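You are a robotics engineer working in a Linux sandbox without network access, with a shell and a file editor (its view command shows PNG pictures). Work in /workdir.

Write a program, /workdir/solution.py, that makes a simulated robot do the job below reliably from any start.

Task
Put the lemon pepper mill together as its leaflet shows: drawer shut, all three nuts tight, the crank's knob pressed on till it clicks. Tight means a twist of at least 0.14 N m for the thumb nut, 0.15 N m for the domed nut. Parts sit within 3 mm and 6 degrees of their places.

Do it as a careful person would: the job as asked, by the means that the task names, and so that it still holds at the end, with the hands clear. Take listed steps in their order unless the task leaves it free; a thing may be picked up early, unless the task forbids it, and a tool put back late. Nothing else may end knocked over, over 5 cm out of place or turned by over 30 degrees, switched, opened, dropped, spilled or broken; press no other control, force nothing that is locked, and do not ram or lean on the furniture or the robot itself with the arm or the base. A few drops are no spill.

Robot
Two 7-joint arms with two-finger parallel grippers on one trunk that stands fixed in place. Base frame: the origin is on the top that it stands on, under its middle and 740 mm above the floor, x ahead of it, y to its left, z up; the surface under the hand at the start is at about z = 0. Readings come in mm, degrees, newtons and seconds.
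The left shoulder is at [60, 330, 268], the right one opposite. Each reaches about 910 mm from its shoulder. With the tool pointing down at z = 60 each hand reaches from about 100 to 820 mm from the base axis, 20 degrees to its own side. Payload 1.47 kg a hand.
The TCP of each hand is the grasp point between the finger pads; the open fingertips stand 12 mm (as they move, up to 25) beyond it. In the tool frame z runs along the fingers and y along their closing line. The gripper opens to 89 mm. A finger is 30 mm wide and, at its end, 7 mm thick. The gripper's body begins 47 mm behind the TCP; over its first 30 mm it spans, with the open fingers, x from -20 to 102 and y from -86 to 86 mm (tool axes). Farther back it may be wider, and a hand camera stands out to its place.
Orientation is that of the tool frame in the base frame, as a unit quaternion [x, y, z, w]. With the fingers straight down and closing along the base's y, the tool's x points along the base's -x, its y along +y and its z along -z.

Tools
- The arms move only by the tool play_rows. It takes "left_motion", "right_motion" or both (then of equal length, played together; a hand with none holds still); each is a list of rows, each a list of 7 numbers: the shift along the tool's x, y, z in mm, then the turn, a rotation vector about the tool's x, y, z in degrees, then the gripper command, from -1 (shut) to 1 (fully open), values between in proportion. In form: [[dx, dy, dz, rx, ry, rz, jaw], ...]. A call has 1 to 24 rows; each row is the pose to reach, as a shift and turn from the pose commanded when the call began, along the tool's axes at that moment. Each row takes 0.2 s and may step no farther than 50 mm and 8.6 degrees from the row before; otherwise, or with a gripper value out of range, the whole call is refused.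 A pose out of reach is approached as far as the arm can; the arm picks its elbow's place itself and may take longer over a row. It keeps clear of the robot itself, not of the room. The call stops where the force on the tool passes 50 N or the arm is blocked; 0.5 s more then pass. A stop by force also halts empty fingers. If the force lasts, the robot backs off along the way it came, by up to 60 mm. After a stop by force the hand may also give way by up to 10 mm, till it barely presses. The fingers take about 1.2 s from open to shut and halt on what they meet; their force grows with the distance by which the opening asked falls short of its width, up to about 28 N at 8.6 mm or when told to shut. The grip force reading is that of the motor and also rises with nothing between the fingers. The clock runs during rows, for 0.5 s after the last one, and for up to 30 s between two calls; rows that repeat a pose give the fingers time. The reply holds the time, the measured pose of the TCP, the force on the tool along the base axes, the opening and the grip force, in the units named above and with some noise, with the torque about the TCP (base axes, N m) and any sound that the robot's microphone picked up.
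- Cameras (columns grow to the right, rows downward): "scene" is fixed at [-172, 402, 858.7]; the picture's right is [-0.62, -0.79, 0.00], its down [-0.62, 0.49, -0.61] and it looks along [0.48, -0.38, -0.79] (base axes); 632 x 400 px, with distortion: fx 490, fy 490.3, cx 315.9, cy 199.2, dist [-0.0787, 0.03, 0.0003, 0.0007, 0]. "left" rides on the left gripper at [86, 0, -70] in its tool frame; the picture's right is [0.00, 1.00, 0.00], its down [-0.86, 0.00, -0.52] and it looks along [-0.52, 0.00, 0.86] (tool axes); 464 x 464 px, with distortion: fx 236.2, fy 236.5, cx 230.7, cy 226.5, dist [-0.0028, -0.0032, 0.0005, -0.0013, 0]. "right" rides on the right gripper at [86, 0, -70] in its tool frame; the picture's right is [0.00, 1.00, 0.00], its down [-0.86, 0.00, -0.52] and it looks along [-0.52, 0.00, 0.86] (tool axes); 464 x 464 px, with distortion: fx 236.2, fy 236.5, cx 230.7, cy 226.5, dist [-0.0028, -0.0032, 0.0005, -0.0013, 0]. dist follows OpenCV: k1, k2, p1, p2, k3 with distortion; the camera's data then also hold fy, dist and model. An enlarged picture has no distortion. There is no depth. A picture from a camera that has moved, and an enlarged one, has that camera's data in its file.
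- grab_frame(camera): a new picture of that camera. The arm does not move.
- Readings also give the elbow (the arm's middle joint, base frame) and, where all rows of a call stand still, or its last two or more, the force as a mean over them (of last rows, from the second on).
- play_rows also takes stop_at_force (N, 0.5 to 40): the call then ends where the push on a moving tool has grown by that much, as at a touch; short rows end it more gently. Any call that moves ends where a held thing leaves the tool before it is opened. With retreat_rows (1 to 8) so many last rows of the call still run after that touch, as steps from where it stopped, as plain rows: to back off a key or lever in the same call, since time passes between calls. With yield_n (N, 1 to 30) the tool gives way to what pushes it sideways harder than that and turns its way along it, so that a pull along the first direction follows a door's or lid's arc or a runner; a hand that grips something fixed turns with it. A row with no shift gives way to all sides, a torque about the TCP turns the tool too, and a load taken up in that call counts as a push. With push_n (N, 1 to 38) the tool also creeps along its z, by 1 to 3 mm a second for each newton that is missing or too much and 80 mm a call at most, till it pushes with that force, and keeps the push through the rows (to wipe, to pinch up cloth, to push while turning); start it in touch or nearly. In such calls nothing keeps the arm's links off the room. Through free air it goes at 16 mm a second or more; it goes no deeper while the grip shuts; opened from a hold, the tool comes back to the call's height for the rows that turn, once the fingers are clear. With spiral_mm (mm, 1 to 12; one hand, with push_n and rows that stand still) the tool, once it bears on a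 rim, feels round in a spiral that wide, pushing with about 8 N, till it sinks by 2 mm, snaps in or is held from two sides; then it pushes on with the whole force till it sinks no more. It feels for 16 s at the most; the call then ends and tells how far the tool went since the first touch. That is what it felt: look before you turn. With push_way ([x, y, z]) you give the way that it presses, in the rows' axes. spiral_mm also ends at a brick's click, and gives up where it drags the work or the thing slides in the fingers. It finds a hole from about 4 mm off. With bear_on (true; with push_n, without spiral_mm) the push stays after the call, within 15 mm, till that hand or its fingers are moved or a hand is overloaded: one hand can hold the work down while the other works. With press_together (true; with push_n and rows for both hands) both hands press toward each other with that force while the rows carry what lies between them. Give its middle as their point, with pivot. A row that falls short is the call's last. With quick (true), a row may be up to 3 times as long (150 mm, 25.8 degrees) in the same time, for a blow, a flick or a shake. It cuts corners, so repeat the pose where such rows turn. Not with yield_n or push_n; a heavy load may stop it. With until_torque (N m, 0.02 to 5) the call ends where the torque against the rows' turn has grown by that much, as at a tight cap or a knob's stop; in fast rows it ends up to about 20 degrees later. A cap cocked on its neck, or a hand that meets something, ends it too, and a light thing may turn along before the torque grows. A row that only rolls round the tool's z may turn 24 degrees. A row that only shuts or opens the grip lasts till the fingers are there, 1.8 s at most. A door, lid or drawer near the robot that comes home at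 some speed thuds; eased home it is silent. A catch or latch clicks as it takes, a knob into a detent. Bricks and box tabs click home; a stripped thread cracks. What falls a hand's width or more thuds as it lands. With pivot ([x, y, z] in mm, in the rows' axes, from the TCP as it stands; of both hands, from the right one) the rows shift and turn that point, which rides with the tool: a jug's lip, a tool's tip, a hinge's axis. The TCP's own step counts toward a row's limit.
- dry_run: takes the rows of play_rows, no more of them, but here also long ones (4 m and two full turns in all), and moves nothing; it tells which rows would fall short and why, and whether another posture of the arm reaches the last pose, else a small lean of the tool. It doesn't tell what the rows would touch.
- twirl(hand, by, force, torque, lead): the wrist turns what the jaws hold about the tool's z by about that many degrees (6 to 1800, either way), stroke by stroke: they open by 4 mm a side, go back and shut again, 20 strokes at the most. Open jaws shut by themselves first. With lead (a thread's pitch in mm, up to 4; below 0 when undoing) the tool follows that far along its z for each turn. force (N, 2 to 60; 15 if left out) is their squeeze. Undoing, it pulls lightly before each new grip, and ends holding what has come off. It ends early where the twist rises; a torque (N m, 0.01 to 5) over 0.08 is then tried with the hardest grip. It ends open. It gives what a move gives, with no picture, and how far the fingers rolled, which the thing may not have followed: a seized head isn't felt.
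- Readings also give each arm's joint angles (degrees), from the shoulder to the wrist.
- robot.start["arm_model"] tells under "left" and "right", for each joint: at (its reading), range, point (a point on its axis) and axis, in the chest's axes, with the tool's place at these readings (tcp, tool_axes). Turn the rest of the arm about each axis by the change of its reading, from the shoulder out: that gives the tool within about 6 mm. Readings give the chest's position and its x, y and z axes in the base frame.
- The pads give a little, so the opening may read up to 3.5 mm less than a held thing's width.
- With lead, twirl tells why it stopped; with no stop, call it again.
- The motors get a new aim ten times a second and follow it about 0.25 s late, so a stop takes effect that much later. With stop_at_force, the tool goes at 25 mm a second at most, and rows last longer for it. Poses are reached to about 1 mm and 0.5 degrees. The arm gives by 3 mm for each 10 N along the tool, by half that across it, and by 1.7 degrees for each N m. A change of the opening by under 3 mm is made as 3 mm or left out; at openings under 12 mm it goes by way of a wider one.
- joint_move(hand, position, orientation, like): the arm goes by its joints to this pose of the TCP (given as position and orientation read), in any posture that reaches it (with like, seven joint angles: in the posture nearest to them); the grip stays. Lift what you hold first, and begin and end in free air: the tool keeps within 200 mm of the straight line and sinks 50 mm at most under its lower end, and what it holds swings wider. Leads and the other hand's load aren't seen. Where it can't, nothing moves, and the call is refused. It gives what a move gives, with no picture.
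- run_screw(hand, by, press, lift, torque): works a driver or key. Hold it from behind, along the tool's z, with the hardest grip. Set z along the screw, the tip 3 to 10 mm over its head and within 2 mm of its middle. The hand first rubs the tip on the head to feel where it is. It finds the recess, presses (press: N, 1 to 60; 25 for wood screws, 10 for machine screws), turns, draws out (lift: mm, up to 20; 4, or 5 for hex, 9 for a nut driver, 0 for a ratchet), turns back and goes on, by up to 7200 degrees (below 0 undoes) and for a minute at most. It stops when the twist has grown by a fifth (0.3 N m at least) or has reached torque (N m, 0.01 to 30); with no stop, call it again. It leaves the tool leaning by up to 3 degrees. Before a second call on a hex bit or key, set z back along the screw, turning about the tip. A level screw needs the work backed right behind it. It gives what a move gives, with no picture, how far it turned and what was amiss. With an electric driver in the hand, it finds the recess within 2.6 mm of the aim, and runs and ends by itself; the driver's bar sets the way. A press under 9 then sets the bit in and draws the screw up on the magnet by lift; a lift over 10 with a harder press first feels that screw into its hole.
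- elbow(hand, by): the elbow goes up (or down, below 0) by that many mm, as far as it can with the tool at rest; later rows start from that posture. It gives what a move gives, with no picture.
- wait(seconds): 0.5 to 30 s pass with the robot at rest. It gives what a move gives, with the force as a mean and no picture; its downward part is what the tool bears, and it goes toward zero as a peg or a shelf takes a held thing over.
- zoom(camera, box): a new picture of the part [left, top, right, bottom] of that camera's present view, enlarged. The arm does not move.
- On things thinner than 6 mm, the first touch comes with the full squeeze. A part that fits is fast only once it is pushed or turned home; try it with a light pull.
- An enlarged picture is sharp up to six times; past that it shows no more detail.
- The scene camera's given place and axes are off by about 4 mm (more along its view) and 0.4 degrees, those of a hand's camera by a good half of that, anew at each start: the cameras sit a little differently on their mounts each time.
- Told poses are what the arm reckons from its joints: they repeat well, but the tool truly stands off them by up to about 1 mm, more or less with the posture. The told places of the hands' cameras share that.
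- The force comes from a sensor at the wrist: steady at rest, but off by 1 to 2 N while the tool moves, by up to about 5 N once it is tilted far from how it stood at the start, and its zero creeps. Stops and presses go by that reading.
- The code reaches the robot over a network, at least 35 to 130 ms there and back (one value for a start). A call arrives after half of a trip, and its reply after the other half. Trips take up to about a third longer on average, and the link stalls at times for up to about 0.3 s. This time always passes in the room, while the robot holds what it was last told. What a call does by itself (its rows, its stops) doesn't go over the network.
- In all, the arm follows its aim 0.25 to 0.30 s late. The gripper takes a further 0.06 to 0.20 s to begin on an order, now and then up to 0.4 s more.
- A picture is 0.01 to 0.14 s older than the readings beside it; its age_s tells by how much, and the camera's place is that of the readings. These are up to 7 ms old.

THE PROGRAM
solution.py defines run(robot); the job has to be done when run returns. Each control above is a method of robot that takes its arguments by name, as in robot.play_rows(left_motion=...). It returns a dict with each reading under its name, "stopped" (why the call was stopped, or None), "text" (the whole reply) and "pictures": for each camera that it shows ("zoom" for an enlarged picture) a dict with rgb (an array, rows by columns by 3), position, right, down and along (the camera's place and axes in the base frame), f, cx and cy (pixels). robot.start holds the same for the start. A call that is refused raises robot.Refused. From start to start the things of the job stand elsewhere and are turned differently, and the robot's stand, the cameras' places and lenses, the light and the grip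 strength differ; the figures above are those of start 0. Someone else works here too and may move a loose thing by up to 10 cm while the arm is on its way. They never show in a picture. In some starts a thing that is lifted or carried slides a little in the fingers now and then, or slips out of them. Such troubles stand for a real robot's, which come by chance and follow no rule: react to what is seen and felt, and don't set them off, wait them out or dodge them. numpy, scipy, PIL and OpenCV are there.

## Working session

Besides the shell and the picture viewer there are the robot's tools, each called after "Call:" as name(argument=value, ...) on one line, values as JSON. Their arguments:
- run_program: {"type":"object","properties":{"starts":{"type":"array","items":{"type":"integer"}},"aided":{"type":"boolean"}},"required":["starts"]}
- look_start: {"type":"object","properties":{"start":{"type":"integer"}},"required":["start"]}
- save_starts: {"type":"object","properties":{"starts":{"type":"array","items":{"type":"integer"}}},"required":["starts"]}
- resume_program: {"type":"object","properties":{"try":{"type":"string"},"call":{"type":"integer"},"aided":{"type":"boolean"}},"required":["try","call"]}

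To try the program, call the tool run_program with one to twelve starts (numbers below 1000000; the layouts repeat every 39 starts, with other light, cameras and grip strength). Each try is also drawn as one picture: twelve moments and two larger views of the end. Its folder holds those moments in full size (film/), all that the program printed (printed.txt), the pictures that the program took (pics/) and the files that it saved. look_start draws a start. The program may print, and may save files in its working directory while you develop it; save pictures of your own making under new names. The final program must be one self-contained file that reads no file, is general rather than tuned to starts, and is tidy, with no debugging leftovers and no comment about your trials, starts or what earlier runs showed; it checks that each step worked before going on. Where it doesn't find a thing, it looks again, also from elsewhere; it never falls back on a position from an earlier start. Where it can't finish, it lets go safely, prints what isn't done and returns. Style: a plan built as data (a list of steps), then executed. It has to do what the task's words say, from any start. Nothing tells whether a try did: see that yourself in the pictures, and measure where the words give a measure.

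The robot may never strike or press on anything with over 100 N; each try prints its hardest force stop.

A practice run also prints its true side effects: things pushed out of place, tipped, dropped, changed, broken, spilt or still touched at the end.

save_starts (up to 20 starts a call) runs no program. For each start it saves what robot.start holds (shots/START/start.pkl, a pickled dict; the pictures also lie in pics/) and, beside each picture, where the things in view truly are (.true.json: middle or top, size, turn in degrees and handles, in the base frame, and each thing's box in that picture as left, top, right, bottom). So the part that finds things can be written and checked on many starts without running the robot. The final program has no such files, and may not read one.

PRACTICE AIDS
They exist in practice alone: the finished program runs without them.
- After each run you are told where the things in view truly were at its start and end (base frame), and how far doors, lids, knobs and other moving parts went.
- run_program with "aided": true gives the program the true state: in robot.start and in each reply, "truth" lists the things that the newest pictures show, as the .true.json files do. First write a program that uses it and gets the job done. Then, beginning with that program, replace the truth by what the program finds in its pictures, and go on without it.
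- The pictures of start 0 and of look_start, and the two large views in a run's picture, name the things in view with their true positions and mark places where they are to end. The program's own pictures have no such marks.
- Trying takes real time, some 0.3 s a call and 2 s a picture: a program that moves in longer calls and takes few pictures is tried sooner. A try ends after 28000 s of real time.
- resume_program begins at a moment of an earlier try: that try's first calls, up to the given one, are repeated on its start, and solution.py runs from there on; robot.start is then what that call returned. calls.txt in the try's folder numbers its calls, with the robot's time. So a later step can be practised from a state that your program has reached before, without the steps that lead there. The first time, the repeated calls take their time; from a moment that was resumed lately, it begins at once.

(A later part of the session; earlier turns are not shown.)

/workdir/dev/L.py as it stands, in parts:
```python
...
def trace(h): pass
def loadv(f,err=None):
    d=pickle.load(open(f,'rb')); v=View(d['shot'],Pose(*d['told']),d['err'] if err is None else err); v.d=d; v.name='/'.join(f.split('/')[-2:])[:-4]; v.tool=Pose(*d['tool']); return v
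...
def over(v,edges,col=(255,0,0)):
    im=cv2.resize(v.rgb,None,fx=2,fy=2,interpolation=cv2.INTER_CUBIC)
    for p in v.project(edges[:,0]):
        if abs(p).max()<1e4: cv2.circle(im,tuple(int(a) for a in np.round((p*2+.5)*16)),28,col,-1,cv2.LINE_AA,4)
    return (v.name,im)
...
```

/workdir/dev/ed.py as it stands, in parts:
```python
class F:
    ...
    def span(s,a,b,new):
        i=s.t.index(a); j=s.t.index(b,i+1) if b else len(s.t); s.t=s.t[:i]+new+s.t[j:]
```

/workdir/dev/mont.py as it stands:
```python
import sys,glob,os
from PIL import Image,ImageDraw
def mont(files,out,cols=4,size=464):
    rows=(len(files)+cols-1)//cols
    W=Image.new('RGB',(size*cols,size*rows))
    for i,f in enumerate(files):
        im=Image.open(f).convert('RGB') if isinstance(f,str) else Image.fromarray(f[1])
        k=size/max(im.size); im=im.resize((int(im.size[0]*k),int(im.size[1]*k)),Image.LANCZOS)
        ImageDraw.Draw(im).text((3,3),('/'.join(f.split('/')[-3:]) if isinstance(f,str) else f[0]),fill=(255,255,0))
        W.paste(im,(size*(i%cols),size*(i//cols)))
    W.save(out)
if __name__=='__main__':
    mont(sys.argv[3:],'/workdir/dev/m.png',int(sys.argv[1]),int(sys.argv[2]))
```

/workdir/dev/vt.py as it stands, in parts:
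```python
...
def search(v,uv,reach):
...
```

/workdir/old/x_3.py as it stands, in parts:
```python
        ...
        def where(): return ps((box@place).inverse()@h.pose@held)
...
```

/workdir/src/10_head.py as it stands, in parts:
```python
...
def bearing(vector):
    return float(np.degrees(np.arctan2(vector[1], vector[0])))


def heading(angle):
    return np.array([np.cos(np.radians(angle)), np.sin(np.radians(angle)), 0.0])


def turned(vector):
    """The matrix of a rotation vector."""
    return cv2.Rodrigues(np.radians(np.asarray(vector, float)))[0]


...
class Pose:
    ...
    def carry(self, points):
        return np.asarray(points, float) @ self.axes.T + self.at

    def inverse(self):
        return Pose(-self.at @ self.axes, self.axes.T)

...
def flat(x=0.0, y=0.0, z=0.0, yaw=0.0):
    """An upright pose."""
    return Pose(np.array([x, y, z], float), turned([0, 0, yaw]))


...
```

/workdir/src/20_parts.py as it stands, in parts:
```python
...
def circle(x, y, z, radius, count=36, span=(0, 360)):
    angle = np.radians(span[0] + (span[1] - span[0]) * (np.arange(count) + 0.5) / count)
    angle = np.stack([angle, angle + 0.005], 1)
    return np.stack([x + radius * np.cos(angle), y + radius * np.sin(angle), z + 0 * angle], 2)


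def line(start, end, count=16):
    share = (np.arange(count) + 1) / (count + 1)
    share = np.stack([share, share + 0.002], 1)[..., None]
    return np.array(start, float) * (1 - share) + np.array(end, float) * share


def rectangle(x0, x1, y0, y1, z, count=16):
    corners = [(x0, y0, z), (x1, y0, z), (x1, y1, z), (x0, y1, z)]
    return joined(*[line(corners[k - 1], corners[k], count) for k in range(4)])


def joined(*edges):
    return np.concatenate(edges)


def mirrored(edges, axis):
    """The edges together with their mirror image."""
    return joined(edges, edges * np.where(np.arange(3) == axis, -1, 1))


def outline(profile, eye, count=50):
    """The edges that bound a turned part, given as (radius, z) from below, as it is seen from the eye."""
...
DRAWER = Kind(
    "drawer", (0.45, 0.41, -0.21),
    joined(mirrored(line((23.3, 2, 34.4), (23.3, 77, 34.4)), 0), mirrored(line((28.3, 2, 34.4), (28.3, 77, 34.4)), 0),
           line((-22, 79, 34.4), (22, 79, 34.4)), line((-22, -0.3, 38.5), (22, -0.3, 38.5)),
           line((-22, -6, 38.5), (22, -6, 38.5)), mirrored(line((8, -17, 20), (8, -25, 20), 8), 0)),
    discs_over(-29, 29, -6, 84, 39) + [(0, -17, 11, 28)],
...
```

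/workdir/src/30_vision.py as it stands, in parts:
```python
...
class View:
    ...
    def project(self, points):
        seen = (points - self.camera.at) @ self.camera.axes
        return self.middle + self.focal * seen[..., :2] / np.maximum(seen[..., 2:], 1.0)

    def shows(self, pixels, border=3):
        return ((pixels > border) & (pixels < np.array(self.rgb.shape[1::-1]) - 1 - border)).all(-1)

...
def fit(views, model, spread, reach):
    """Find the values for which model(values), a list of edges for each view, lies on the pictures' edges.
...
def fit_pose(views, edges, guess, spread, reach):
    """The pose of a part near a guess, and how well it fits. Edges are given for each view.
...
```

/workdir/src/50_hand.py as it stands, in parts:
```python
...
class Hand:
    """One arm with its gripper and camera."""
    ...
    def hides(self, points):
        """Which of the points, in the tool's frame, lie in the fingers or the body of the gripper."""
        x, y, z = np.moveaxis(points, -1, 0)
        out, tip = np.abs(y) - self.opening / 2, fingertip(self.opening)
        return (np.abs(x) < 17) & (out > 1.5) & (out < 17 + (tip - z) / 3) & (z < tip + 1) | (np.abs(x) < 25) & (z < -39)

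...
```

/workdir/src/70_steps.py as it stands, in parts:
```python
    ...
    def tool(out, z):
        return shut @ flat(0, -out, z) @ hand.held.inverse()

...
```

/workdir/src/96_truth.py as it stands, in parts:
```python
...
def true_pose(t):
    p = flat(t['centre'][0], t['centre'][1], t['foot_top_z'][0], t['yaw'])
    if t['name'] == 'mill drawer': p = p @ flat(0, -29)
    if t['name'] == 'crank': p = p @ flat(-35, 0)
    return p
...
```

View /workdir/dev/m.png

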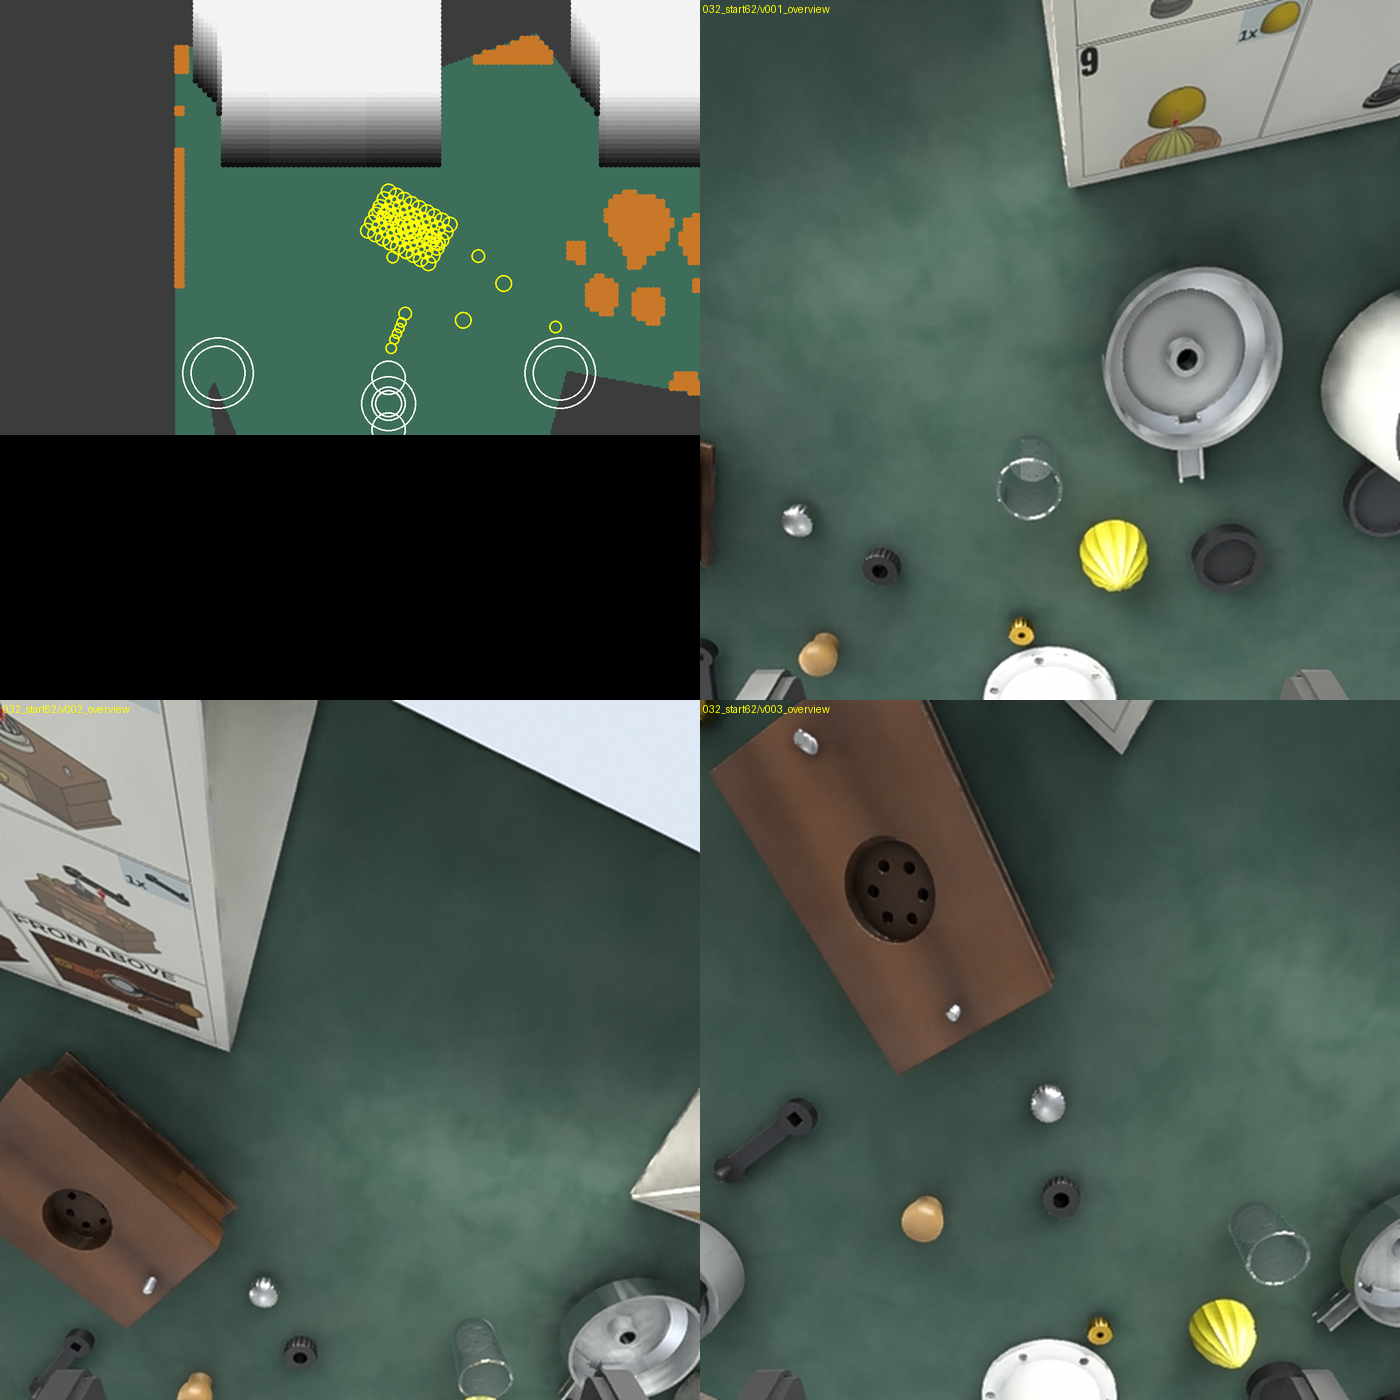

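```bash
cd /workdir; python3 - <<'E'
import sys; sys.path.insert(0,'dev'); from ed import F
with F('20') as f:
    f.span('def outline(','def discs_over','''def unhidden(edges, eye, solid):
    """Those edges from which the way to the eye leads through no point for which solid(x, y, z) holds."""
    way = eye - edges[:, :1]
    sight = edges[:, :1] + np.arange(0, 100, 0.7)[:, None] * way / np.linalg.norm(way, axis=2, keepdims=True)
    return edges[~solid(*np.moveaxis(sight, -1, 0)).any(1)]


def turned_outline(profile, eye, count=50):
    """The edges that bound a turned part, given as (radius, z) from below, as it is seen from the eye."""
    radius, z = np.array(profile, float).T
    rise, inward = np.diff(z), -np.diff(radius)
    facing = (rise * radius[:-1] + inward * (z[:-1] - eye[2])) / (rise * length(eye[:2]) + 1e-9)
    graze = np.concatenate([[0], np.arccos(np.clip(facing, -1, 1)), [np.pi]])
    path = np.stack([radius.repeat(2), graze.repeat(2)[1:-1], z.repeat(2)])
    run = np.append(0, np.hypot(np.diff(path[1]) * path[0, 1:], 0.7 * np.diff(path[2])).cumsum())
    spots = (np.arange(count)[:, None] + [0.5, 0.52]) * run[-1] / count
    out, angle, up = (np.interp(spots, run, column) for column in path)
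    edges = mirrored(np.stack([out * np.cos(angle), out * np.sin(angle), up], 2), 1)
    edges = flat(yaw=bearing(eye)).carry(edges)
    sight = edges[:, :1] + np.linspace(-0.25, 0.25, 40)[:, None] * (eye - edges[:, :1])
    solid = np.interp(sight[..., 2], z, radius, 0, 0)
    return edges[(np.hypot(sight[..., 0], sight[..., 1]) > solid - 0.2).all(1)]


def block_outline(low, high, eye):
    """The edges that bound a block between two corners as it is seen from the eye."""
    corners, facing, edges = np.array([low, high], float), np.array([eye < low, eye > high]), []
    for axes, sides in product([(0, 1), (1, 2), (2, 0)], product((0, 1), repeat=2)):
        if facing[sides, axes].sum() == 1:
            ends = corners.copy()
            ends[:, axes] = corners[sides, axes]
            edges.append(line(*ends, int(length(ends[1] - ends[0]) / 4)))
    return joined(*edges)


def drawer_outline(eye, v=np.zeros(11)):
    """The edges of the drawer's tray, front and knob that are seen from the eye."""
    tray = block_outline((-28 - v[0], 0, 0.3 + v[1]), (28 + v[0], 84 + v[2], 34 + v[3]), eye)
    front = block_outline((-29 - v[4], -6 + v[5], 0.3 + v[1]), (29 + v[4], 0 + v[6], 39 + v[7]), eye)
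    tray = joined(tray, rectangle(-23 - v[8], 23 + v[8], 0, 79 + v[9], 34 + v[3]))
    knob = Pose(np.array([0, -26 + v[10], 20]), turned([90, 0, 0])).carry(circle(0, 0, 0, 6, 16))
    return unhidden(joined(tray[tray[:, 0, 1] > 1], front, *[knob] * (eye[1] < -50)), eye,
                    lambda x, y, z: (abs(x) < 27.5) & (y > -5) & (y < 83) & (z < np.where(y < 0, 38, 33)))


def shaft_outline(eye):
    """The edges of the shaft's square and of its threaded end that are seen from the eye."""
    corners = mirrored(mirrored(line((4, 4, 70), (4, 4, 80), 6), 0), 1)
    edges = joined(rectangle(-4, 4, -4, 4, 70, 10), rectangle(-4, 4, -4, 4, 80, 10), corners, circle(0, 0, 92.6, 2, 20))
    edges = unhidden(edges, eye, lambda x, y, z: np.where(z < 81, np.maximum(abs(x), abs(y)) < 3.7,
                                                          (np.hypot(x, y) < 3.2) & (z < 92)))
    return joined(edges, flat(yaw=bearing(eye)).carry(mirrored(line((0, 3, 86), (0, 3, 91), 4), 1)))


''')
    f.rep('partial(outline','partial(turned_outline',2); f.rep('shaft_head','shaft_outline')
    f.rep('5, 18)), 360)','5, 18)), 360, drawer_outline)')
    f.rep('*[knob] * (eye[1] < -50))','knob if eye[1] < -50 else knob[:0])')
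with F('30') as f:
    f.span('def fit_upright','def fit_mount','''def best_of(fits):
    return max(fits, key=lambda fitted: fitted[-1])


def fit_upright(view, kind, edges, guess, reach):
    """The pose of a part whose height is known, and how well it fits."""
    return fit_pose([view], [edges], guess, (5, 5, 0, 0, 0, 10 if kind.symmetry else 0), reach)


def refit_upright(view, kind, edges, fitted):
    """Improve on a fit that may have caught on the wrong ones of some neighbouring edges."""
    for jump in (5.5, 2.0):
        if fitted[1] < 0.9:
            fitted = best_of([fitted] + [fit_upright(view, kind, edges, fitted[0] @ flat(*jump * heading(way)), jump / 2)
                                         for way in range(0, 360, 90)])
    return fitted


''')
E
cat > dev/t11.py <<'E'
exec(open('/workdir/dev/L.py').read().split("if __name__")[0])
def pics(name,runs):
    for d in sorted(glob.glob('/workdir/runs/'+runs)):
        L=open(d+'/trace.txt').read().split('\n')
        for a,b in zip(L,L[1:]):
            if a.startswith('PIC') and b.startswith('## fit '+name):
                v=loadv(d+'/'+a.split()[1]+'.pkl'); m=re.search(r'\[(.*?)\] yaw (\S+)',b); v.est=flat(*map(float,m.group(1).split()),float(m.group(2))); v.line=b; yield v
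def vis(v,e,g):
    h=Hand.__new__(Hand); h.opening=v.d['opening']; P=g.carry(e[:,:1])
    return ~h.hides(v.tool.inverse().carry(P+np.linspace(.015,.85,60)[:,None]*(v.camera.at-P))).any(1)&v.shows(v.project(P[:,0]))
if __name__=='__main__':
    V=[v for v in pics('drawer','03[12]*') if v.est.at[2]==0]; ims=[]
    for v in V:
        v.eye=v.est.inverse().carry(v.camera.at); e=drawer_outline(v.eye); v.keep=vis(v,e,v.est); e=e[v.keep]
        v.p,v.q=refit_upright(v,DRAWER,e,fit_upright(v,DRAWER,e,v.est,5)); ims.append(over(v,v.p.carry(e)))
        t=true_pose([t for t in v.d['truth'] if t['name']=='mill drawer'][0])
        print('%.2f(%.1f)'%(v.q,(t.inverse()@v.p).at[1]),end=' ')
    print()
    mont(ims[::5],'/workdir/dev/m.png',4,400)
    if len(sys.argv)>1:
        V=V[::2]; uh=unhidden
        for v in V:
            def unhidden(e,eye,s):
                k=uh(e,eye,s); v.mask=np.array([(np.abs(k-x).max((1,2))<1e-9).any() for x in e]); return k
            drawer_outline(v.eye)
        def unhidden(e,eye,s): return e
        ln=length
        def length(x): return round(ln(x)/4+.01)*4 if 0 else ln(x)
        B=[]
        for v in V:
            e0=drawer_outline(v.eye,np.full(11,1e-3)*[1,-1,1,1,1,-1,1,1,1,1,1]); B.append(e0)
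        print([ (len(b),len(v.mask)) for b,v in zip(B,V)][:4])
        z=np.full(11,1e-3)*[1,-1,1,1,1,-1,1,1,1,1,1]
        D=[np.array([(drawer_outline(v.eye,z+1e-4*u)-b)/1e-4 for u in np.eye(11)])[:,v.mask][:,v.keep] for v,b in zip(V,B)]
        B=[b[v.mask][v.keep] for v,b in zip(V,B)]
        def model(x): return [(v.p@flat(x[11+3*i],x[12+3*i],0,x[13+3*i])).carry(B[i]+np.tensordot(x[:11],D[i],1)) for i,v in enumerate(V)]
        x,q=fit(V,model,[1]*11+[2]*3*len(V),1.5); print(x[:11],q)
E
python3 dev/t11.py 1
```

```text
0.53(-0.4) 0.54(-0.2) 0.55(-1.0) 0.52(-0.9) 0.57(-0.7) 0.52(0.1) 0.53(-0.5) 0.64(5.7) 0.55(-0.1) 0.51(0.0) 0.54(-0.3) 0.54(-0.1) 0.55(-0.4) 0.52(0.4) 0.52(0.5) 0.52(-0.2) 0.47(-0.4) 0.51(0.4) 0.50(-0.6) 0.49(-0.4) 0.51(6.5) 0.48(-1.2) 0.46(-0.2) 0.54(-0.5) 0.44(-0.2) 0.52(-0.9) 0.46(0.3) 0.59(-0.5) 0.55(-0.8) 0.61(-0.2) 0.52(-0.6) 0.58(-0.4) 0.62(-0.1) 0.56(-1.4) 0.60(-1.5) 0.55(-1.8) 0.61(-1.8) 0.65(-1.8) 0.56(-1.6) 0.54(-1.9) 0.61(-2.3) 0.53(-1.4) 0.56(-1.4) 0.63(4.6) 
[(168, 168), (168, 168), (168, 168), (168, 168)]
[ 0.13  0.69 -1.62  0.9  -0.38  0.1  -0.47  0.27  0.18 -0.65  0.82] 0.8780645161290322
```

```bash
cd /workdir && wc -l src/* && cat src/10_head.py src/20_parts.py
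```

```text
   99 src/10_head.py
  185 src/20_parts.py
  134 src/30_vision.py
  123 src/40_find.py
  231 src/50_hand.py
  425 src/60_bench.py
  439 src/70_steps.py
   72 src/80_plan.py
   23 src/95_dev.py
   41 src/96_truth.py
 1772 total
"""Puts the lemon pepper mill together in the order of its leaflet.

The job is the list PLAN at the end of this file. Every part is found with the hand cameras,
measured from close by, set in its place by feel and checked before the next one is taken.
Lengths are in mm, angles in degrees, forces in N and torques in N m.
"""
from dataclasses import dataclass, replace
from functools import cache, partial
from itertools import product

import cv2
import numpy as np
from scipy.spatial.transform import Rotation


class Trouble(Exception):
    """Something did not work; the step may be tried again."""


# ---------------------------------------------------------------- geometry

UP = np.array([0.0, 0.0, 1.0])


def wrap(angle, period=360.0):
    return (angle + period / 2) % period - period / 2


def length(vector):
    return float(np.linalg.norm(vector))


def bearing(vector):
    return float(np.degrees(np.arctan2(vector[1], vector[0])))


def heading(angle):
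    return np.array([np.cos(np.radians(angle)), np.sin(np.radians(angle)), 0.0])


def turned(vector):
    """The matrix of a rotation vector."""
    return cv2.Rodrigues(np.radians(np.asarray(vector, float)))[0]


def turn_of(matrix):
    """The rotation vector of a matrix."""
    return Rotation.from_matrix(matrix).as_rotvec(degrees=True)


@dataclass(frozen=True, eq=False)
class Pose:
    at: np.ndarray
    axes: np.ndarray

    def __matmul__(self, other):
        return Pose(self.carry(other.at), self.axes @ other.axes)

    def carry(self, points):
        return np.asarray(points, float) @ self.axes.T + self.at

    def inverse(self):
        return Pose(-self.at @ self.axes, self.axes.T)

    def shifted(self, by):
        return Pose(self.at + by, self.axes)

    def raised(self, by):
        return self.shifted(by * UP)

    def at_height(self, z):
        return self.raised(z - self.at[2])

    def toward(self, other, share):
        turn = turn_of(self.axes.T @ other.axes)
        return Pose(self.at + share * (other.at - self.at), self.axes @ turned(share * turn))

    @property
    def yaw(self):
        return wrap(bearing(self.axes[:, 1]) - 90)

    @property
    def dip(self):
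        """How far the x axis points below the level."""
        return float(np.degrees(np.arcsin(np.clip(-self.axes[2, 0], -1, 1))))


def flat(x=0.0, y=0.0, z=0.0, yaw=0.0):
    """An upright pose."""
    return Pose(np.array([x, y, z], float), turned([0, 0, yaw]))


def pitched(angle):
    return Pose(np.zeros(3), turned([0, angle, 0]))


def pointing_down(x, y, z, yaw, lean=0.0):
    """A tool pose. At yaw 0 the camera is on the -x side; a positive lean lowers the camera."""
    return flat(x, y, z, yaw) @ pitched(180 - lean)


# ---------------------------------------------------------------- the parts
# An edge is an array of pairs of points: a sample, and a neighbour that gives its direction.

def circle(x, y, z, radius, count=36, span=(0, 360)):
    angle = np.radians(span[0] + (span[1] - span[0]) * (np.arange(count) + 0.5) / count)
    angle = np.stack([angle, angle + 0.005], 1)
    return np.stack([x + radius * np.cos(angle), y + radius * np.sin(angle), z + 0 * angle], 2)


def line(start, end, count=16):
    share = (np.arange(count) + 1) / (count + 1)
    share = np.stack([share, share + 0.002], 1)[..., None]
    return np.array(start, float) * (1 - share) + np.array(end, float) * share


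def rectangle(x0, x1, y0, y1, z, count=16):
    corners = [(x0, y0, z), (x1, y0, z), (x1, y1, z), (x0, y1, z)]
    return joined(*[line(corners[k - 1], corners[k], count) for k in range(4)])


def joined(*edges):
    return np.concatenate(edges)


def mirrored(edges, axis):
    """The edges together with their mirror image."""
    return joined(edges, edges * np.where(np.arange(3) == axis, -1, 1))


def unhidden(edges, eye, solid):
    """Those edges from which the way to the eye leads through no point for which solid(x, y, z) holds."""
    way = eye - edges[:, :1]
    sight = edges[:, :1] + np.arange(0, 100, 0.7)[:, None] * way / np.linalg.norm(way, axis=2, keepdims=True)
    return edges[~solid(*np.moveaxis(sight, -1, 0)).any(1)]


def turned_outline(profile, eye, count=50):
    """The edges that bound a turned part, given as (radius, z) from below, as it is seen from the eye."""
    radius, z = np.array(profile, float).T
    rise, inward = np.diff(z), -np.diff(radius)
    facing = (rise * radius[:-1] + inward * (z[:-1] - eye[2])) / (rise * length(eye[:2]) + 1e-9)
    graze = np.concatenate([[0], np.arccos(np.clip(facing, -1, 1)), [np.pi]])
    path = np.stack([radius.repeat(2), graze.repeat(2)[1:-1], z.repeat(2)])
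    run = np.append(0, np.hypot(np.diff(path[1]) * path[0, 1:], 0.7 * np.diff(path[2])).cumsum())
    spots = (np.arange(count)[:, None] + [0.5, 0.52]) * run[-1] / count
    out, angle, up = (np.interp(spots, run, column) for column in path)
    edges = mirrored(np.stack([out * np.cos(angle), out * np.sin(angle), up], 2), 1)
    edges = flat(yaw=bearing(eye)).carry(edges)
    sight = edges[:, :1] + np.linspace(-0.25, 0.25, 40)[:, None] * (eye - edges[:, :1])
    solid = np.interp(sight[..., 2], z, radius, 0, 0)
    return edges[(np.hypot(sight[..., 0], sight[..., 1]) > solid - 0.2).all(1)]


def block_outline(low, high, eye):
    """The edges that bound a block between two corners as it is seen from the eye."""
    corners, facing, edges = np.array([low, high], float), np.array([eye < low, eye > high]), []
    for axes, sides in product([(0, 1), (1, 2), (2, 0)], product((0, 1), repeat=2)):
        if facing[sides, axes].sum() == 1:
            ends = corners.copy()
            ends[:, axes] = corners[sides, axes]
            edges.append(line(*ends, int(length(ends[1] - ends[0]) / 4)))
    return joined(*edges)


def drawer_outline(eye, v=np.zeros(11)):
    """The edges of the drawer's tray, front and knob that are seen from the eye."""
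    tray = block_outline((-28 - v[0], 0, 0.3 + v[1]), (28 + v[0], 84 + v[2], 34 + v[3]), eye)
    front = block_outline((-29 - v[4], -6 + v[5], 0.3 + v[1]), (29 + v[4], 0 + v[6], 39 + v[7]), eye)
    tray = joined(tray, rectangle(-23 - v[8], 23 + v[8], 0, 79 + v[9], 34 + v[3]))
    knob = Pose(np.array([0, -26 + v[10], 20]), turned([90, 0, 0])).carry(circle(0, 0, 0, 6, 16))
    return unhidden(joined(tray[tray[:, 0, 1] > 1], front, knob if eye[1] < -50 else knob[:0]), eye,
                    lambda x, y, z: (abs(x) < 27.5) & (y > -5) & (y < 83) & (z < np.where(y < 0, 38, 33)))


def shaft_outline(eye):
    """The edges of the shaft's square and of its threaded end that are seen from the eye."""
    corners = mirrored(mirrored(line((4, 4, 70), (4, 4, 80), 6), 0), 1)
    edges = joined(rectangle(-4, 4, -4, 4, 70, 10), rectangle(-4, 4, -4, 4, 80, 10), corners, circle(0, 0, 92.6, 2, 20))
    edges = unhidden(edges, eye, lambda x, y, z: np.where(z < 81, np.maximum(abs(x), abs(y)) < 3.7,
                                                          (np.hypot(x, y) < 3.2) & (z < 92)))
    return joined(edges, flat(yaw=bearing(eye)).carry(mirrored(line((0, 3, 86), (0, 3, 91), 4), 1)))


def discs_over(x0, x1, y0, y1, top, radius=14):
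    """Discs (x, y, radius, top) that cover a rectangle."""
    inset = 0.8 * radius
    xs, ys = (np.linspace(a + inset, b - inset, int((b - a) / (1.2 * radius))) for a, b in ((x0, x1), (y0, y1)))
    return [(x, y, radius, top) for x in xs for y in ys]


@dataclass(frozen=True)
class Hold:
    """A way to take a part: where, with which tool yaws, how wide it is there, how low the fingertips go."""
    at: tuple
    yaws: tuple
    width: float
    tips: float
    spare: float = 16.0


@dataclass(frozen=True, eq=False)
class Kind:
    """The looks and the shape of a part, in a frame that stands on its underside."""
    name: str
    tone: tuple                    # brightness, redness and blueness against the table
    edges: np.ndarray
    discs: list                    # upright cylinders (x, y, radius, top) that cover it
    hold: Hold                     # the hold in which it is fitted
    other_holds: tuple = ()        # more holds for moving it about
    symmetry: float = 0.0          # the turn after which it is the same again; 0 for round parts
    aspect: object = None          # gives the edges for an eye, where they depend on that

    def edges_from(self, eye):
        return self.aspect(eye) if self.aspect else self.edges

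    @property
    def height(self):
        return max(disc[3] for disc in self.discs)

    def discs_at(self, pose):
        discs = np.array(self.discs, float)
        tops = pose.carry(discs[:, [0, 1, 3]])
        return np.column_stack([tops[:, :2], discs[:, 2], tops[:, 2]])

    @cache
    def contour(self, gap=0.0, z=0.0):
        """Points all round the part, a gap away from it."""
        discs = np.array(self.discs, float)
        points = joined(*[circle(x, y, z, abs(radius + gap), 16) for x, y, radius, _ in discs])[:, 0]
        return points[(np.linalg.norm(points[:, None, :2] - discs[:, :2], axis=2) - discs[:, 2]).min(1) > gap - 1]


ANY_YAW = tuple(range(0, 360, 15))

BOX = Kind(
    "mill box", (0.0, 0.55, -0.15),
    joined(rectangle(-76, 76, -48, 52, 74, 24), circle(0, 0, 74, 22.5, 40)),
    discs_over(-78, 78, -54, 54, 74) + [(-62, 0, 4, 88), (62, 0, 4, 88)],
    Hold((0, 36), (0, 180), 35, 60, 9), symmetry=360)
DRAWER = Kind(
    "drawer", (0.45, 0.41, -0.21),
    joined(mirrored(line((23.3, 2, 34.4), (23.3, 77, 34.4)), 0), mirrored(line((28.3, 2, 34.4), (28.3, 77, 34.4)), 0),
           line((-22, 79, 34.4), (22, 79, 34.4)), line((-22, -0.3, 38.5), (22, -0.3, 38.5)),
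           line((-22, -6, 38.5), (22, -6, 38.5)), mirrored(line((8, -17, 20), (8, -25, 20), 8), 0)),
    discs_over(-29, 29, -6, 84, 39) + [(0, -17, 11, 28)],
    Hold((0, 19), (90, 270), 56.5, 8),
    (Hold((0, 42), (90, 270), 56.5, 8), Hold((0, 64), (90, 270), 56.5, 8), Hold((0, 81.5), (0, 180), 5, 18),
     Hold((25.8, 42), (90, 270), 5, 18), Hold((-25.8, 42), (90, 270), 5, 18)), 360, drawer_outline)
RING = Kind(
    "ring burr", (0.7, 0.22, 0.06), joined(circle(0, 0, 28, 17.95), circle(0, 0, 27, 22)), [(0, 0, 22, 28)],
    Hold((0, 0), ANY_YAW, 44, 18.5), (Hold((0, 0), ANY_YAW, 44, 6),))
SHAFT = Kind(
    "burr shaft", (0.2, 0.17, 0.06),
    joined(circle(0, 0, 92.6, 2, 24), rectangle(-4, 4, -4, 4, 80, 8), circle(0, 0, 70, 5.5, 16)),
    [(0, 0, 15, 22), (0, 0, 8, 93)],
    Hold((0, 0), (0, 90, 180, 270), 8, 71.5), (Hold((0, 0), ANY_YAW, 12, 40, 20),), 90, shaft_outline)
HOPPER = Kind(
    "hopper", (-0.1, 0.68, -0.31),
    joined(circle(0, 0, 36, 29.55), circle(0, 0, 36, 26.35), circle(0, 0, 36, 11.1, 16), circle(0, 0, 36, 6.4, 16),
           mirrored(joined(mirrored(line((42, 11, 4), (72, 11, 4), 10), 1), line((73, -10, 4), (73, 10, 4), 6),
                           circle(62, 0, 4, 3.8, 10)), 0)),
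    [(0, 0, 30, 36)] + [(x, 0, 14, 4) for x in (-64, -50, -36, 36, 50, 64)],
    Hold((0, 0), (0, 180, 30, 150, 210, 330), 59, 21), (Hold((0, 0), ANY_YAW, 59, 16),), 180)
THUMB_NUT = Kind(
    "thumb nut", (0.0, 0.44, -0.76), joined(circle(0, 0, 16, 10.03), circle(0, 0, 16, 3.3, 20)), [(0, 0, 11, 16)],
    Hold((0, 0), ANY_YAW, 22, 6), (Hold((0, 0), ANY_YAW, 22, 2),))
COLLAR = Kind(
    "setting collar", (-0.43, 0.21, 0.11), joined(circle(0, 0, 14, 14.05), circle(0, 0, 14, 6.5, 28)), [(0, 0, 15, 14)],
    Hold((0, 0), ANY_YAW, 30, 3))
CRANK = Kind(
    "crank", (-0.25, 0.22, 0.12),
    joined(circle(0, 0, 12, 12, 30, (40, 320)), rectangle(-4.4, 4.4, -4.4, 4.4, 12, 6),
           mirrored(line((14, 6.9, 8.2), (62, 6.9, 8.2)), 1), circle(72, 0, 9, 10, 24, (-130, 130))),
    [(0, 0, 12, 12), (18, 0, 9, 9), (30, 0, 9, 9), (42, 0, 9, 9), (54, 0, 9, 9), (72, 0, 10, 23)],
    Hold((30, 0), (0, 180), 14, 2), (Hold((42, 0), (0, 180), 14, 2),), 360)
DOMED_NUT = Kind(
    "domed nut", (0.5, 0.22, 0.1), joined(circle(0, 0, 17, 9), circle(0, 0, 20, 3, 20)), [(0, 0, 12, 20)],
    Hold((0, 0), ANY_YAW, 24, 3),
    aspect=partial(turned_outline, [(8.5, 0), (11.45, 3.4), (11.55, 15), (9.5, 17.3), (5, 19.3)]))
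KNOB = Kind(
    "crank knob", (0.35, 0.44, -0.26), joined(circle(0, 0, 27, 14), circle(0, 0, 34, 5, 20)), [(0, 0, 15, 34)],
    Hold((0, 0), ANY_YAW, 30, 10),
    aspect=partial(turned_outline, [(11, 0), (11, 4), (9.5, 7.2), (13.8, 14.6), (15, 20.3), (15, 27.2), (12, 32.2), (5, 34.4)]))
```

```bash
cd /workdir && cat src/30_vision.py src/40_find.py
```

```text
# ---------------------------------------------------------------- measuring in pictures

class View:
    """An undistorted picture and the pose of the camera that took it."""

    def __init__(self, picture, told, mount_error):
        self.rgb = picture["rgb"]
        self.focal = picture["f"]
        self.middle = np.array([picture["cx"], picture["cy"]])
        self.told = told
        self.correct(mount_error)
        red, green, blue = cv2.split(np.log(self.rgb.astype(np.float32) + 12))
        self.tones = cv2.merge([cv2.GaussianBlur((red + green + blue) / 3, (0, 0), 0.9),
                                cv2.GaussianBlur(red - green, (0, 0), 1.2),
                                cv2.GaussianBlur(blue - green, (0, 0), 1.2)])

    def correct(self, mount_error):
        self.camera = self.told @ Pose(mount_error[:3], turned(mount_error[3:]))

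    def project(self, points):
        seen = (points - self.camera.at) @ self.camera.axes
        return self.middle + self.focal * seen[..., :2] / np.maximum(seen[..., 2:], 1.0)

    def shows(self, pixels, border=3):
        return ((pixels > border) & (pixels < np.array(self.rgb.shape[1::-1]) - 1 - border)).all(-1)

    def sample(self, pixels):
        """Brightness, redness and blueness (all logarithmic) at an array of rows of pixels."""
        return cv2.remap(self.tones, pixels.astype(np.float32), None, cv2.INTER_LINEAR,
                         borderMode=cv2.BORDER_REPLICATE)

    def scale(self, point):
        """Pixels for each mm at a point."""
        return self.focal / max(1.0, (point - self.camera.at) @ self.camera.axes[:, 2])

    def nearest_edges(self, edges, reach):
        """For each sample of the edges: the best edge within reach (pixels), its normal, whether there is one."""
        pixels = self.project(edges)
        spot, along = pixels[:, 0], pixels[:, 1] - pixels[:, 0]
        along /= np.linalg.norm(along, axis=1, keepdims=True) + 1e-9
        normal = along[:, ::-1] * [1, -1]
        steps = np.arange(-np.ceil(reach) - 1.5, np.ceil(reach) + 1.6, 0.5)
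        track = spot[:, None] + steps[None, :, None] * normal[:, None]
        tones = sum(self.sample(track + k * along[:, None]) for k in (-2, 0, 2)) / 3
        slope = np.linalg.norm((tones[:, 4:] - tones[:, :-4]) * TONE_WEIGHTS, axis=2)
        before, here, after, steps = slope[:, :-2], slope[:, 1:-1], slope[:, 2:], steps[3:-3]
        worth = ((here >= before) & (here > after) & (here > 0.05)) * np.sqrt(here) * np.exp(-0.5 * (steps / reach) ** 2)
        best = np.arange(len(spot)), worth.argmax(1)
        found = (worth[best] > 0) & self.shows(spot)
        bend = np.minimum(before[best] - 2 * here[best] + after[best], -1e-6)
        offset = np.where(found, steps[best[1]] + 0.25 * (before[best] - after[best]) / bend, 0)
        return spot + offset[:, None] * normal, normal, found


TONE_WEIGHTS = np.array([1.0, 2.0, 1.2], np.float32)


def fit(views, model, spread, reach):
    """Find the values for which model(values), a list of edges for each view, lies on the pictures' edges.

    The values start at zero and are expected within their spread; reach is the search range in mm.
    Returns them with the share of the samples that ended on an edge.
    """
    stiffness = 1 / np.array(spread, float) ** 2
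    values = np.zeros(len(spread))
    scales = [view.scale(edges[:, 0].mean(0)) for view, edges in zip(views, model(values))]
    for span in np.geomspace(reach, 0.4, 6):
        shown = model(values)
        reaches = [max(2.0, span * scale) for scale in scales]
        hits = [view.nearest_edges(edges, r) for view, edges, r in zip(views, shown, reaches)]
        goal, normal, found = (np.concatenate(column) for column in zip(*hits))
        slack = np.concatenate([np.full(len(edges), r / 3) for edges, r in zip(shown, reaches)])

        def misses(trial):
            pixels = [view.project(edges[:, 0]) for view, edges in zip(views, model(trial))]
            return ((np.concatenate(pixels) - goal) * normal).sum(1)

        miss = misses(values)
        slopes = np.stack([(misses(values + 0.01 * unit) - miss) / 0.01 for unit in np.eye(len(values))], 1)
        change = np.zeros(len(values))
        for soft in (3, 3, 2, 2, 1, 1, 1, 1):
            weighted = slopes.T * found / (1 + ((miss + slopes @ change) / (soft * slack)) ** 2) ** 2
            change = -np.linalg.solve(weighted @ slopes + np.diag(stiffness), weighted @ miss + stiffness * values)
        values = values + change
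    inside = np.concatenate([view.shows(view.project(edges[:, 0])) for view, edges in zip(views, model(values))])
    on_edge = found & (np.abs(misses(values)) < 2 * slack)
    return values, on_edge.sum() / max(inside.sum(), 0.5 * len(inside))


def fit_pose(views, edges, guess, spread, reach):
    """The pose of a part near a guess, and how well it fits. Edges are given for each view.

    The spread tells how far off the guess may be along and about the part's own axes.
    """
    free = np.flatnonzero(spread)

    def pose(values):
        change = np.zeros(6)
        change[free] = values
        return guess @ Pose(change[:3], turned(change[3:]))

    values, quality = fit(views, lambda trial: list(map(pose(trial).carry, edges)), np.array(spread)[free], reach)
    return pose(values), quality


def best_of(fits):
    return max(fits, key=lambda fitted: fitted[-1])


def fit_upright(view, kind, edges, guess, reach):
    """The pose of a part whose height is known, and how well it fits."""
    return fit_pose([view], [edges], guess, (5, 5, 0, 0, 0, 10 if kind.symmetry else 0), reach)


def refit_upright(view, kind, edges, fitted):
    """Improve on a fit that may have caught on the wrong ones of some neighbouring edges."""
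    for jump in (5.5, 2.0):
        if fitted[1] < 0.9:
            fitted = best_of([fitted] + [fit_upright(view, kind, edges, fitted[0] @ flat(*jump * heading(way)), jump / 2)
                                         for way in range(0, 360, 90)])
    return fitted


def fit_mount(views, edges, guess):
    """The error of the camera's mount, from pictures of one upright part taken from several sides."""
    def model(values):
        for view in views:
            view.correct(values[3:])
        return [(guess @ flat(values[0], values[1], 0, values[2])).carry(edges)] * len(views)

    values, quality = fit(views, model, [5, 5, 5, 2, 2, 2, 0.25, 0.25, 0.25], 9.0)
    return values[3:], guess @ flat(values[0], values[1], 0, values[2]), quality


# ---------------------------------------------------------------- finding things on the table

CELL = 3.0
GRID = np.stack(np.meshgrid(np.arange(-60, 780, CELL), np.arange(-600, 1000, CELL), indexing="ij"), -1)
BEFORE_ROBOT = (np.abs(GRID - [260, 0]) < [160, 320]).all(-1)


def disk(radius):
    return cv2.getStructuringElement(cv2.MORPH_ELLIPSE, (2 * radius + 1,) * 2)


def on_grid(view, image, z):
    """What an image of the view holds above each cell of the grid at a height; zero outside of it."""
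    camera, (right, down) = view.camera, view.middle
    lens = np.array([[view.focal, 0, right], [0, view.focal, down], [0, 0, 1]])
    plane = np.array([[0, CELL, 0], [CELL, 0, 0], np.append(GRID[0, 0], z) - camera.at]).T
    return cv2.warpPerspective(image.astype(np.float32), lens @ camera.axes.T @ plane, GRID.shape[1::-1],
                               flags=cv2.INTER_LINEAR | cv2.WARP_INVERSE_MAP)


def pooled(views, images, z):
    """The mean of one image for each view above each cell, and how many views show the cell."""
    count = sum(on_grid(view, np.ones(view.rgb.shape[:2]), z) for view in views)
    return sum(on_grid(view, image, z) for view, image in zip(views, images)) / np.maximum(count, 1), count


def tone_of_table(views):
    shown = [on_grid(view, np.ones(view.rgb.shape[:2]), 0) * BEFORE_ROBOT > 0.99 for view in views]
    return np.median(np.concatenate([on_grid(view, view.tones, 0)[cells] for view, cells in zip(views, shown)]), 0)


def tell_table(view, table_tone):
    """Mark the pixels of a view that show the bare table, and rate all tones against these."""
    brightness, redness, blueness = cv2.split(view.tones - table_tone)
    alike = (redness < 0.12) & (np.abs(blueness) < 0.14)
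    rough = cv2.GaussianBlur(np.abs(brightness - cv2.GaussianBlur(brightness, (0, 0), 1.5)), (0, 0), 1.5)
    grain, exposure = (np.median(rough[alike]), np.median(brightness[alike])) if alike.mean() > 0.03 else (0, 0)
    covered = cv2.morphologyEx((~alike | (rough > max(0.008, 2.8 * grain))).astype(np.uint8), cv2.MORPH_CLOSE, disk(5))
    for contour in cv2.findContours(covered, cv2.RETR_LIST, cv2.CHAIN_APPROX_SIMPLE)[0]:
        if cv2.minEnclosingCircle(contour)[1] < 40:
            cv2.fillConvexPoly(covered, cv2.convexHull(contour), 1)
    view.bare = covered == 0
    view.plain = alike & (rough < 0.02)
    view.contrast = view.tones - table_tone - np.float32([exposure, 0, 0])


def sightings(views, kind, allowed):
    """The best places, with scores, where the views show a part's colour on its edges and the table round it."""
    likeness = [np.exp(-0.5 * (((view.contrast - kind.tone) / [0.35, 0.08, 0.12]) ** 2).sum(2)) for view in views]
    likeness = [cv2.dilate(image * ~view.plain, disk(2)) for view, image in zip(views, likeness)]
    edges, foot, around, rim = kind.edges[::2, 0].copy(), kind.contour(-6, 3), kind.contour(9, 0), 45
    edges[:, 2] = np.round(edges[:, 2] / 4) * 4
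    layers = {z: pooled(views, likeness, z)[0] for z in set(edges[:, 2])}
    layers[3] = pooled(views, [~view.bare for view in views], 3)[0]
    layers[0] = np.minimum(1, 2.5 * pooled(views, [view.plain for view in views], 0)[0])
    layers = {z: np.pad(layer, rim) for z, layer in layers.items()}
    rows, columns = GRID.shape[:2]

    def mean_at(points, yaw):
        cells = np.round(flat(yaw=yaw).carry(points)[:, :2] / CELL).astype(int) + rim
        return sum(layers[z][i:i + rows, j:j + columns] for (i, j), z in zip(cells, points[:, 2])) / len(points)

    best, best_yaw = np.zeros((rows, columns)), np.zeros((rows, columns))
    for yaw in range(0, int(kind.symmetry), 4) if kind.symmetry > 90 else [0]:
        score = mean_at(edges, yaw) * mean_at(foot, yaw) * mean_at(around, yaw) ** 3 * allowed
        best_yaw[score > best] = yaw
        best = np.maximum(best, score)
    found = []
    while len(found) < 4 and best.max() > max([0.15] + [0.7 * score for score, _ in found]):
        cell = np.unravel_index(best.argmax(), best.shape)
        found.append((best[cell], flat(*GRID[cell], 0, best_yaw[cell])))
        best[np.linalg.norm(GRID - GRID[cell], axis=2) < 30] = 0
    return found


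def find(views, kind, allowed):
    """The pose of a part in the allowed cells of the grid, or None."""
    found = []
    for score, pose in sightings(views, kind, allowed):
        showing = [view for view in views if view.shows(view.project(pose.carry(kind.edges[:, 0]))).mean() > 0.8]
        showing = sorted(showing, key=lambda view: length(view.camera.at - pose.at))[:3]
        for guess in [pose, pose @ flat(yaw=180)] if kind is BOX else [pose]:
            fits = [fit_upright(view, kind, kind.edges_from(guess.inverse().carry(view.camera.at)), guess, 6.0)
                    for view in showing] or [(guess, 0.0)]
            quality = np.mean([quality for _, quality in fits])
            found.append((score * (0.3 + quality), max(fits, key=lambda fitted: fitted[1])[0]))
    log('find', kind.name, [(round(float(s), 2), p.at[:2].round().tolist(), round(p.yaw)) for s, p in found])  # DEV
    FOUND[:] = sorted(found, key=lambda f: -f[0])  # DEV
    return max(found, key=lambda sighting: sighting[0])[1] if found else None


def cells_near(discs, distance):
    """The cells of the grid within a distance of any of the discs."""
    cells = np.zeros(GRID.shape[:2], np.uint8)
    for x, y, radius, _ in discs:
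        row, column = np.round(([x, y] - GRID[0, 0]) / CELL)
        cv2.circle(cells, (int(column), int(row)), int(round((radius + distance) / CELL)), 1, -1)
    return cells > 0


def opened(cells, width):
    """The cells without what is narrower than a width."""
    square = np.ones((int(width / CELL) | 1,) * 2, np.uint8)
    return cv2.morphologyEx(cells.astype(np.uint8), cv2.MORPH_OPEN, square, borderValue=0) > 0


def map_table(views, known):
    """The cells in which there is table, and discs for all that stands on it besides the known discs.

    Wide things are leaflets that lean back; smaller ones are taken to be as high as a jar.
    """
    share, count = pooled(views, [~view.bare for view in views], 8)
    bare = (count > 0.99) & (share < 0.85)
    on_table = np.broadcast_to(bare.sum(0) * CELL > 150, bare.shape)
    unknown = on_table & ~bare & ~cells_near(known, 20)
    leaflets = opened(unknown & (GRID[..., 0] > 300), 150)
    tops = np.where(opened(unknown & (count > 0.99), 15), 95.0, 0.0)
    tops[cv2.dilate(leaflets.astype(np.uint8), disk(4)) > 0] = 0
    tops[leaflets] = np.minimum(270, 12 + 1.8 * CELL * leaflets.cumsum(0))[leaflets]
    spots, tops = GRID[::3, ::3], tops[::3, ::3]
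    return on_table & (count > 0.99), np.column_stack([spots[tops > 0], np.full((tops > 0).sum(), 6.5), tops[tops > 0]])
```

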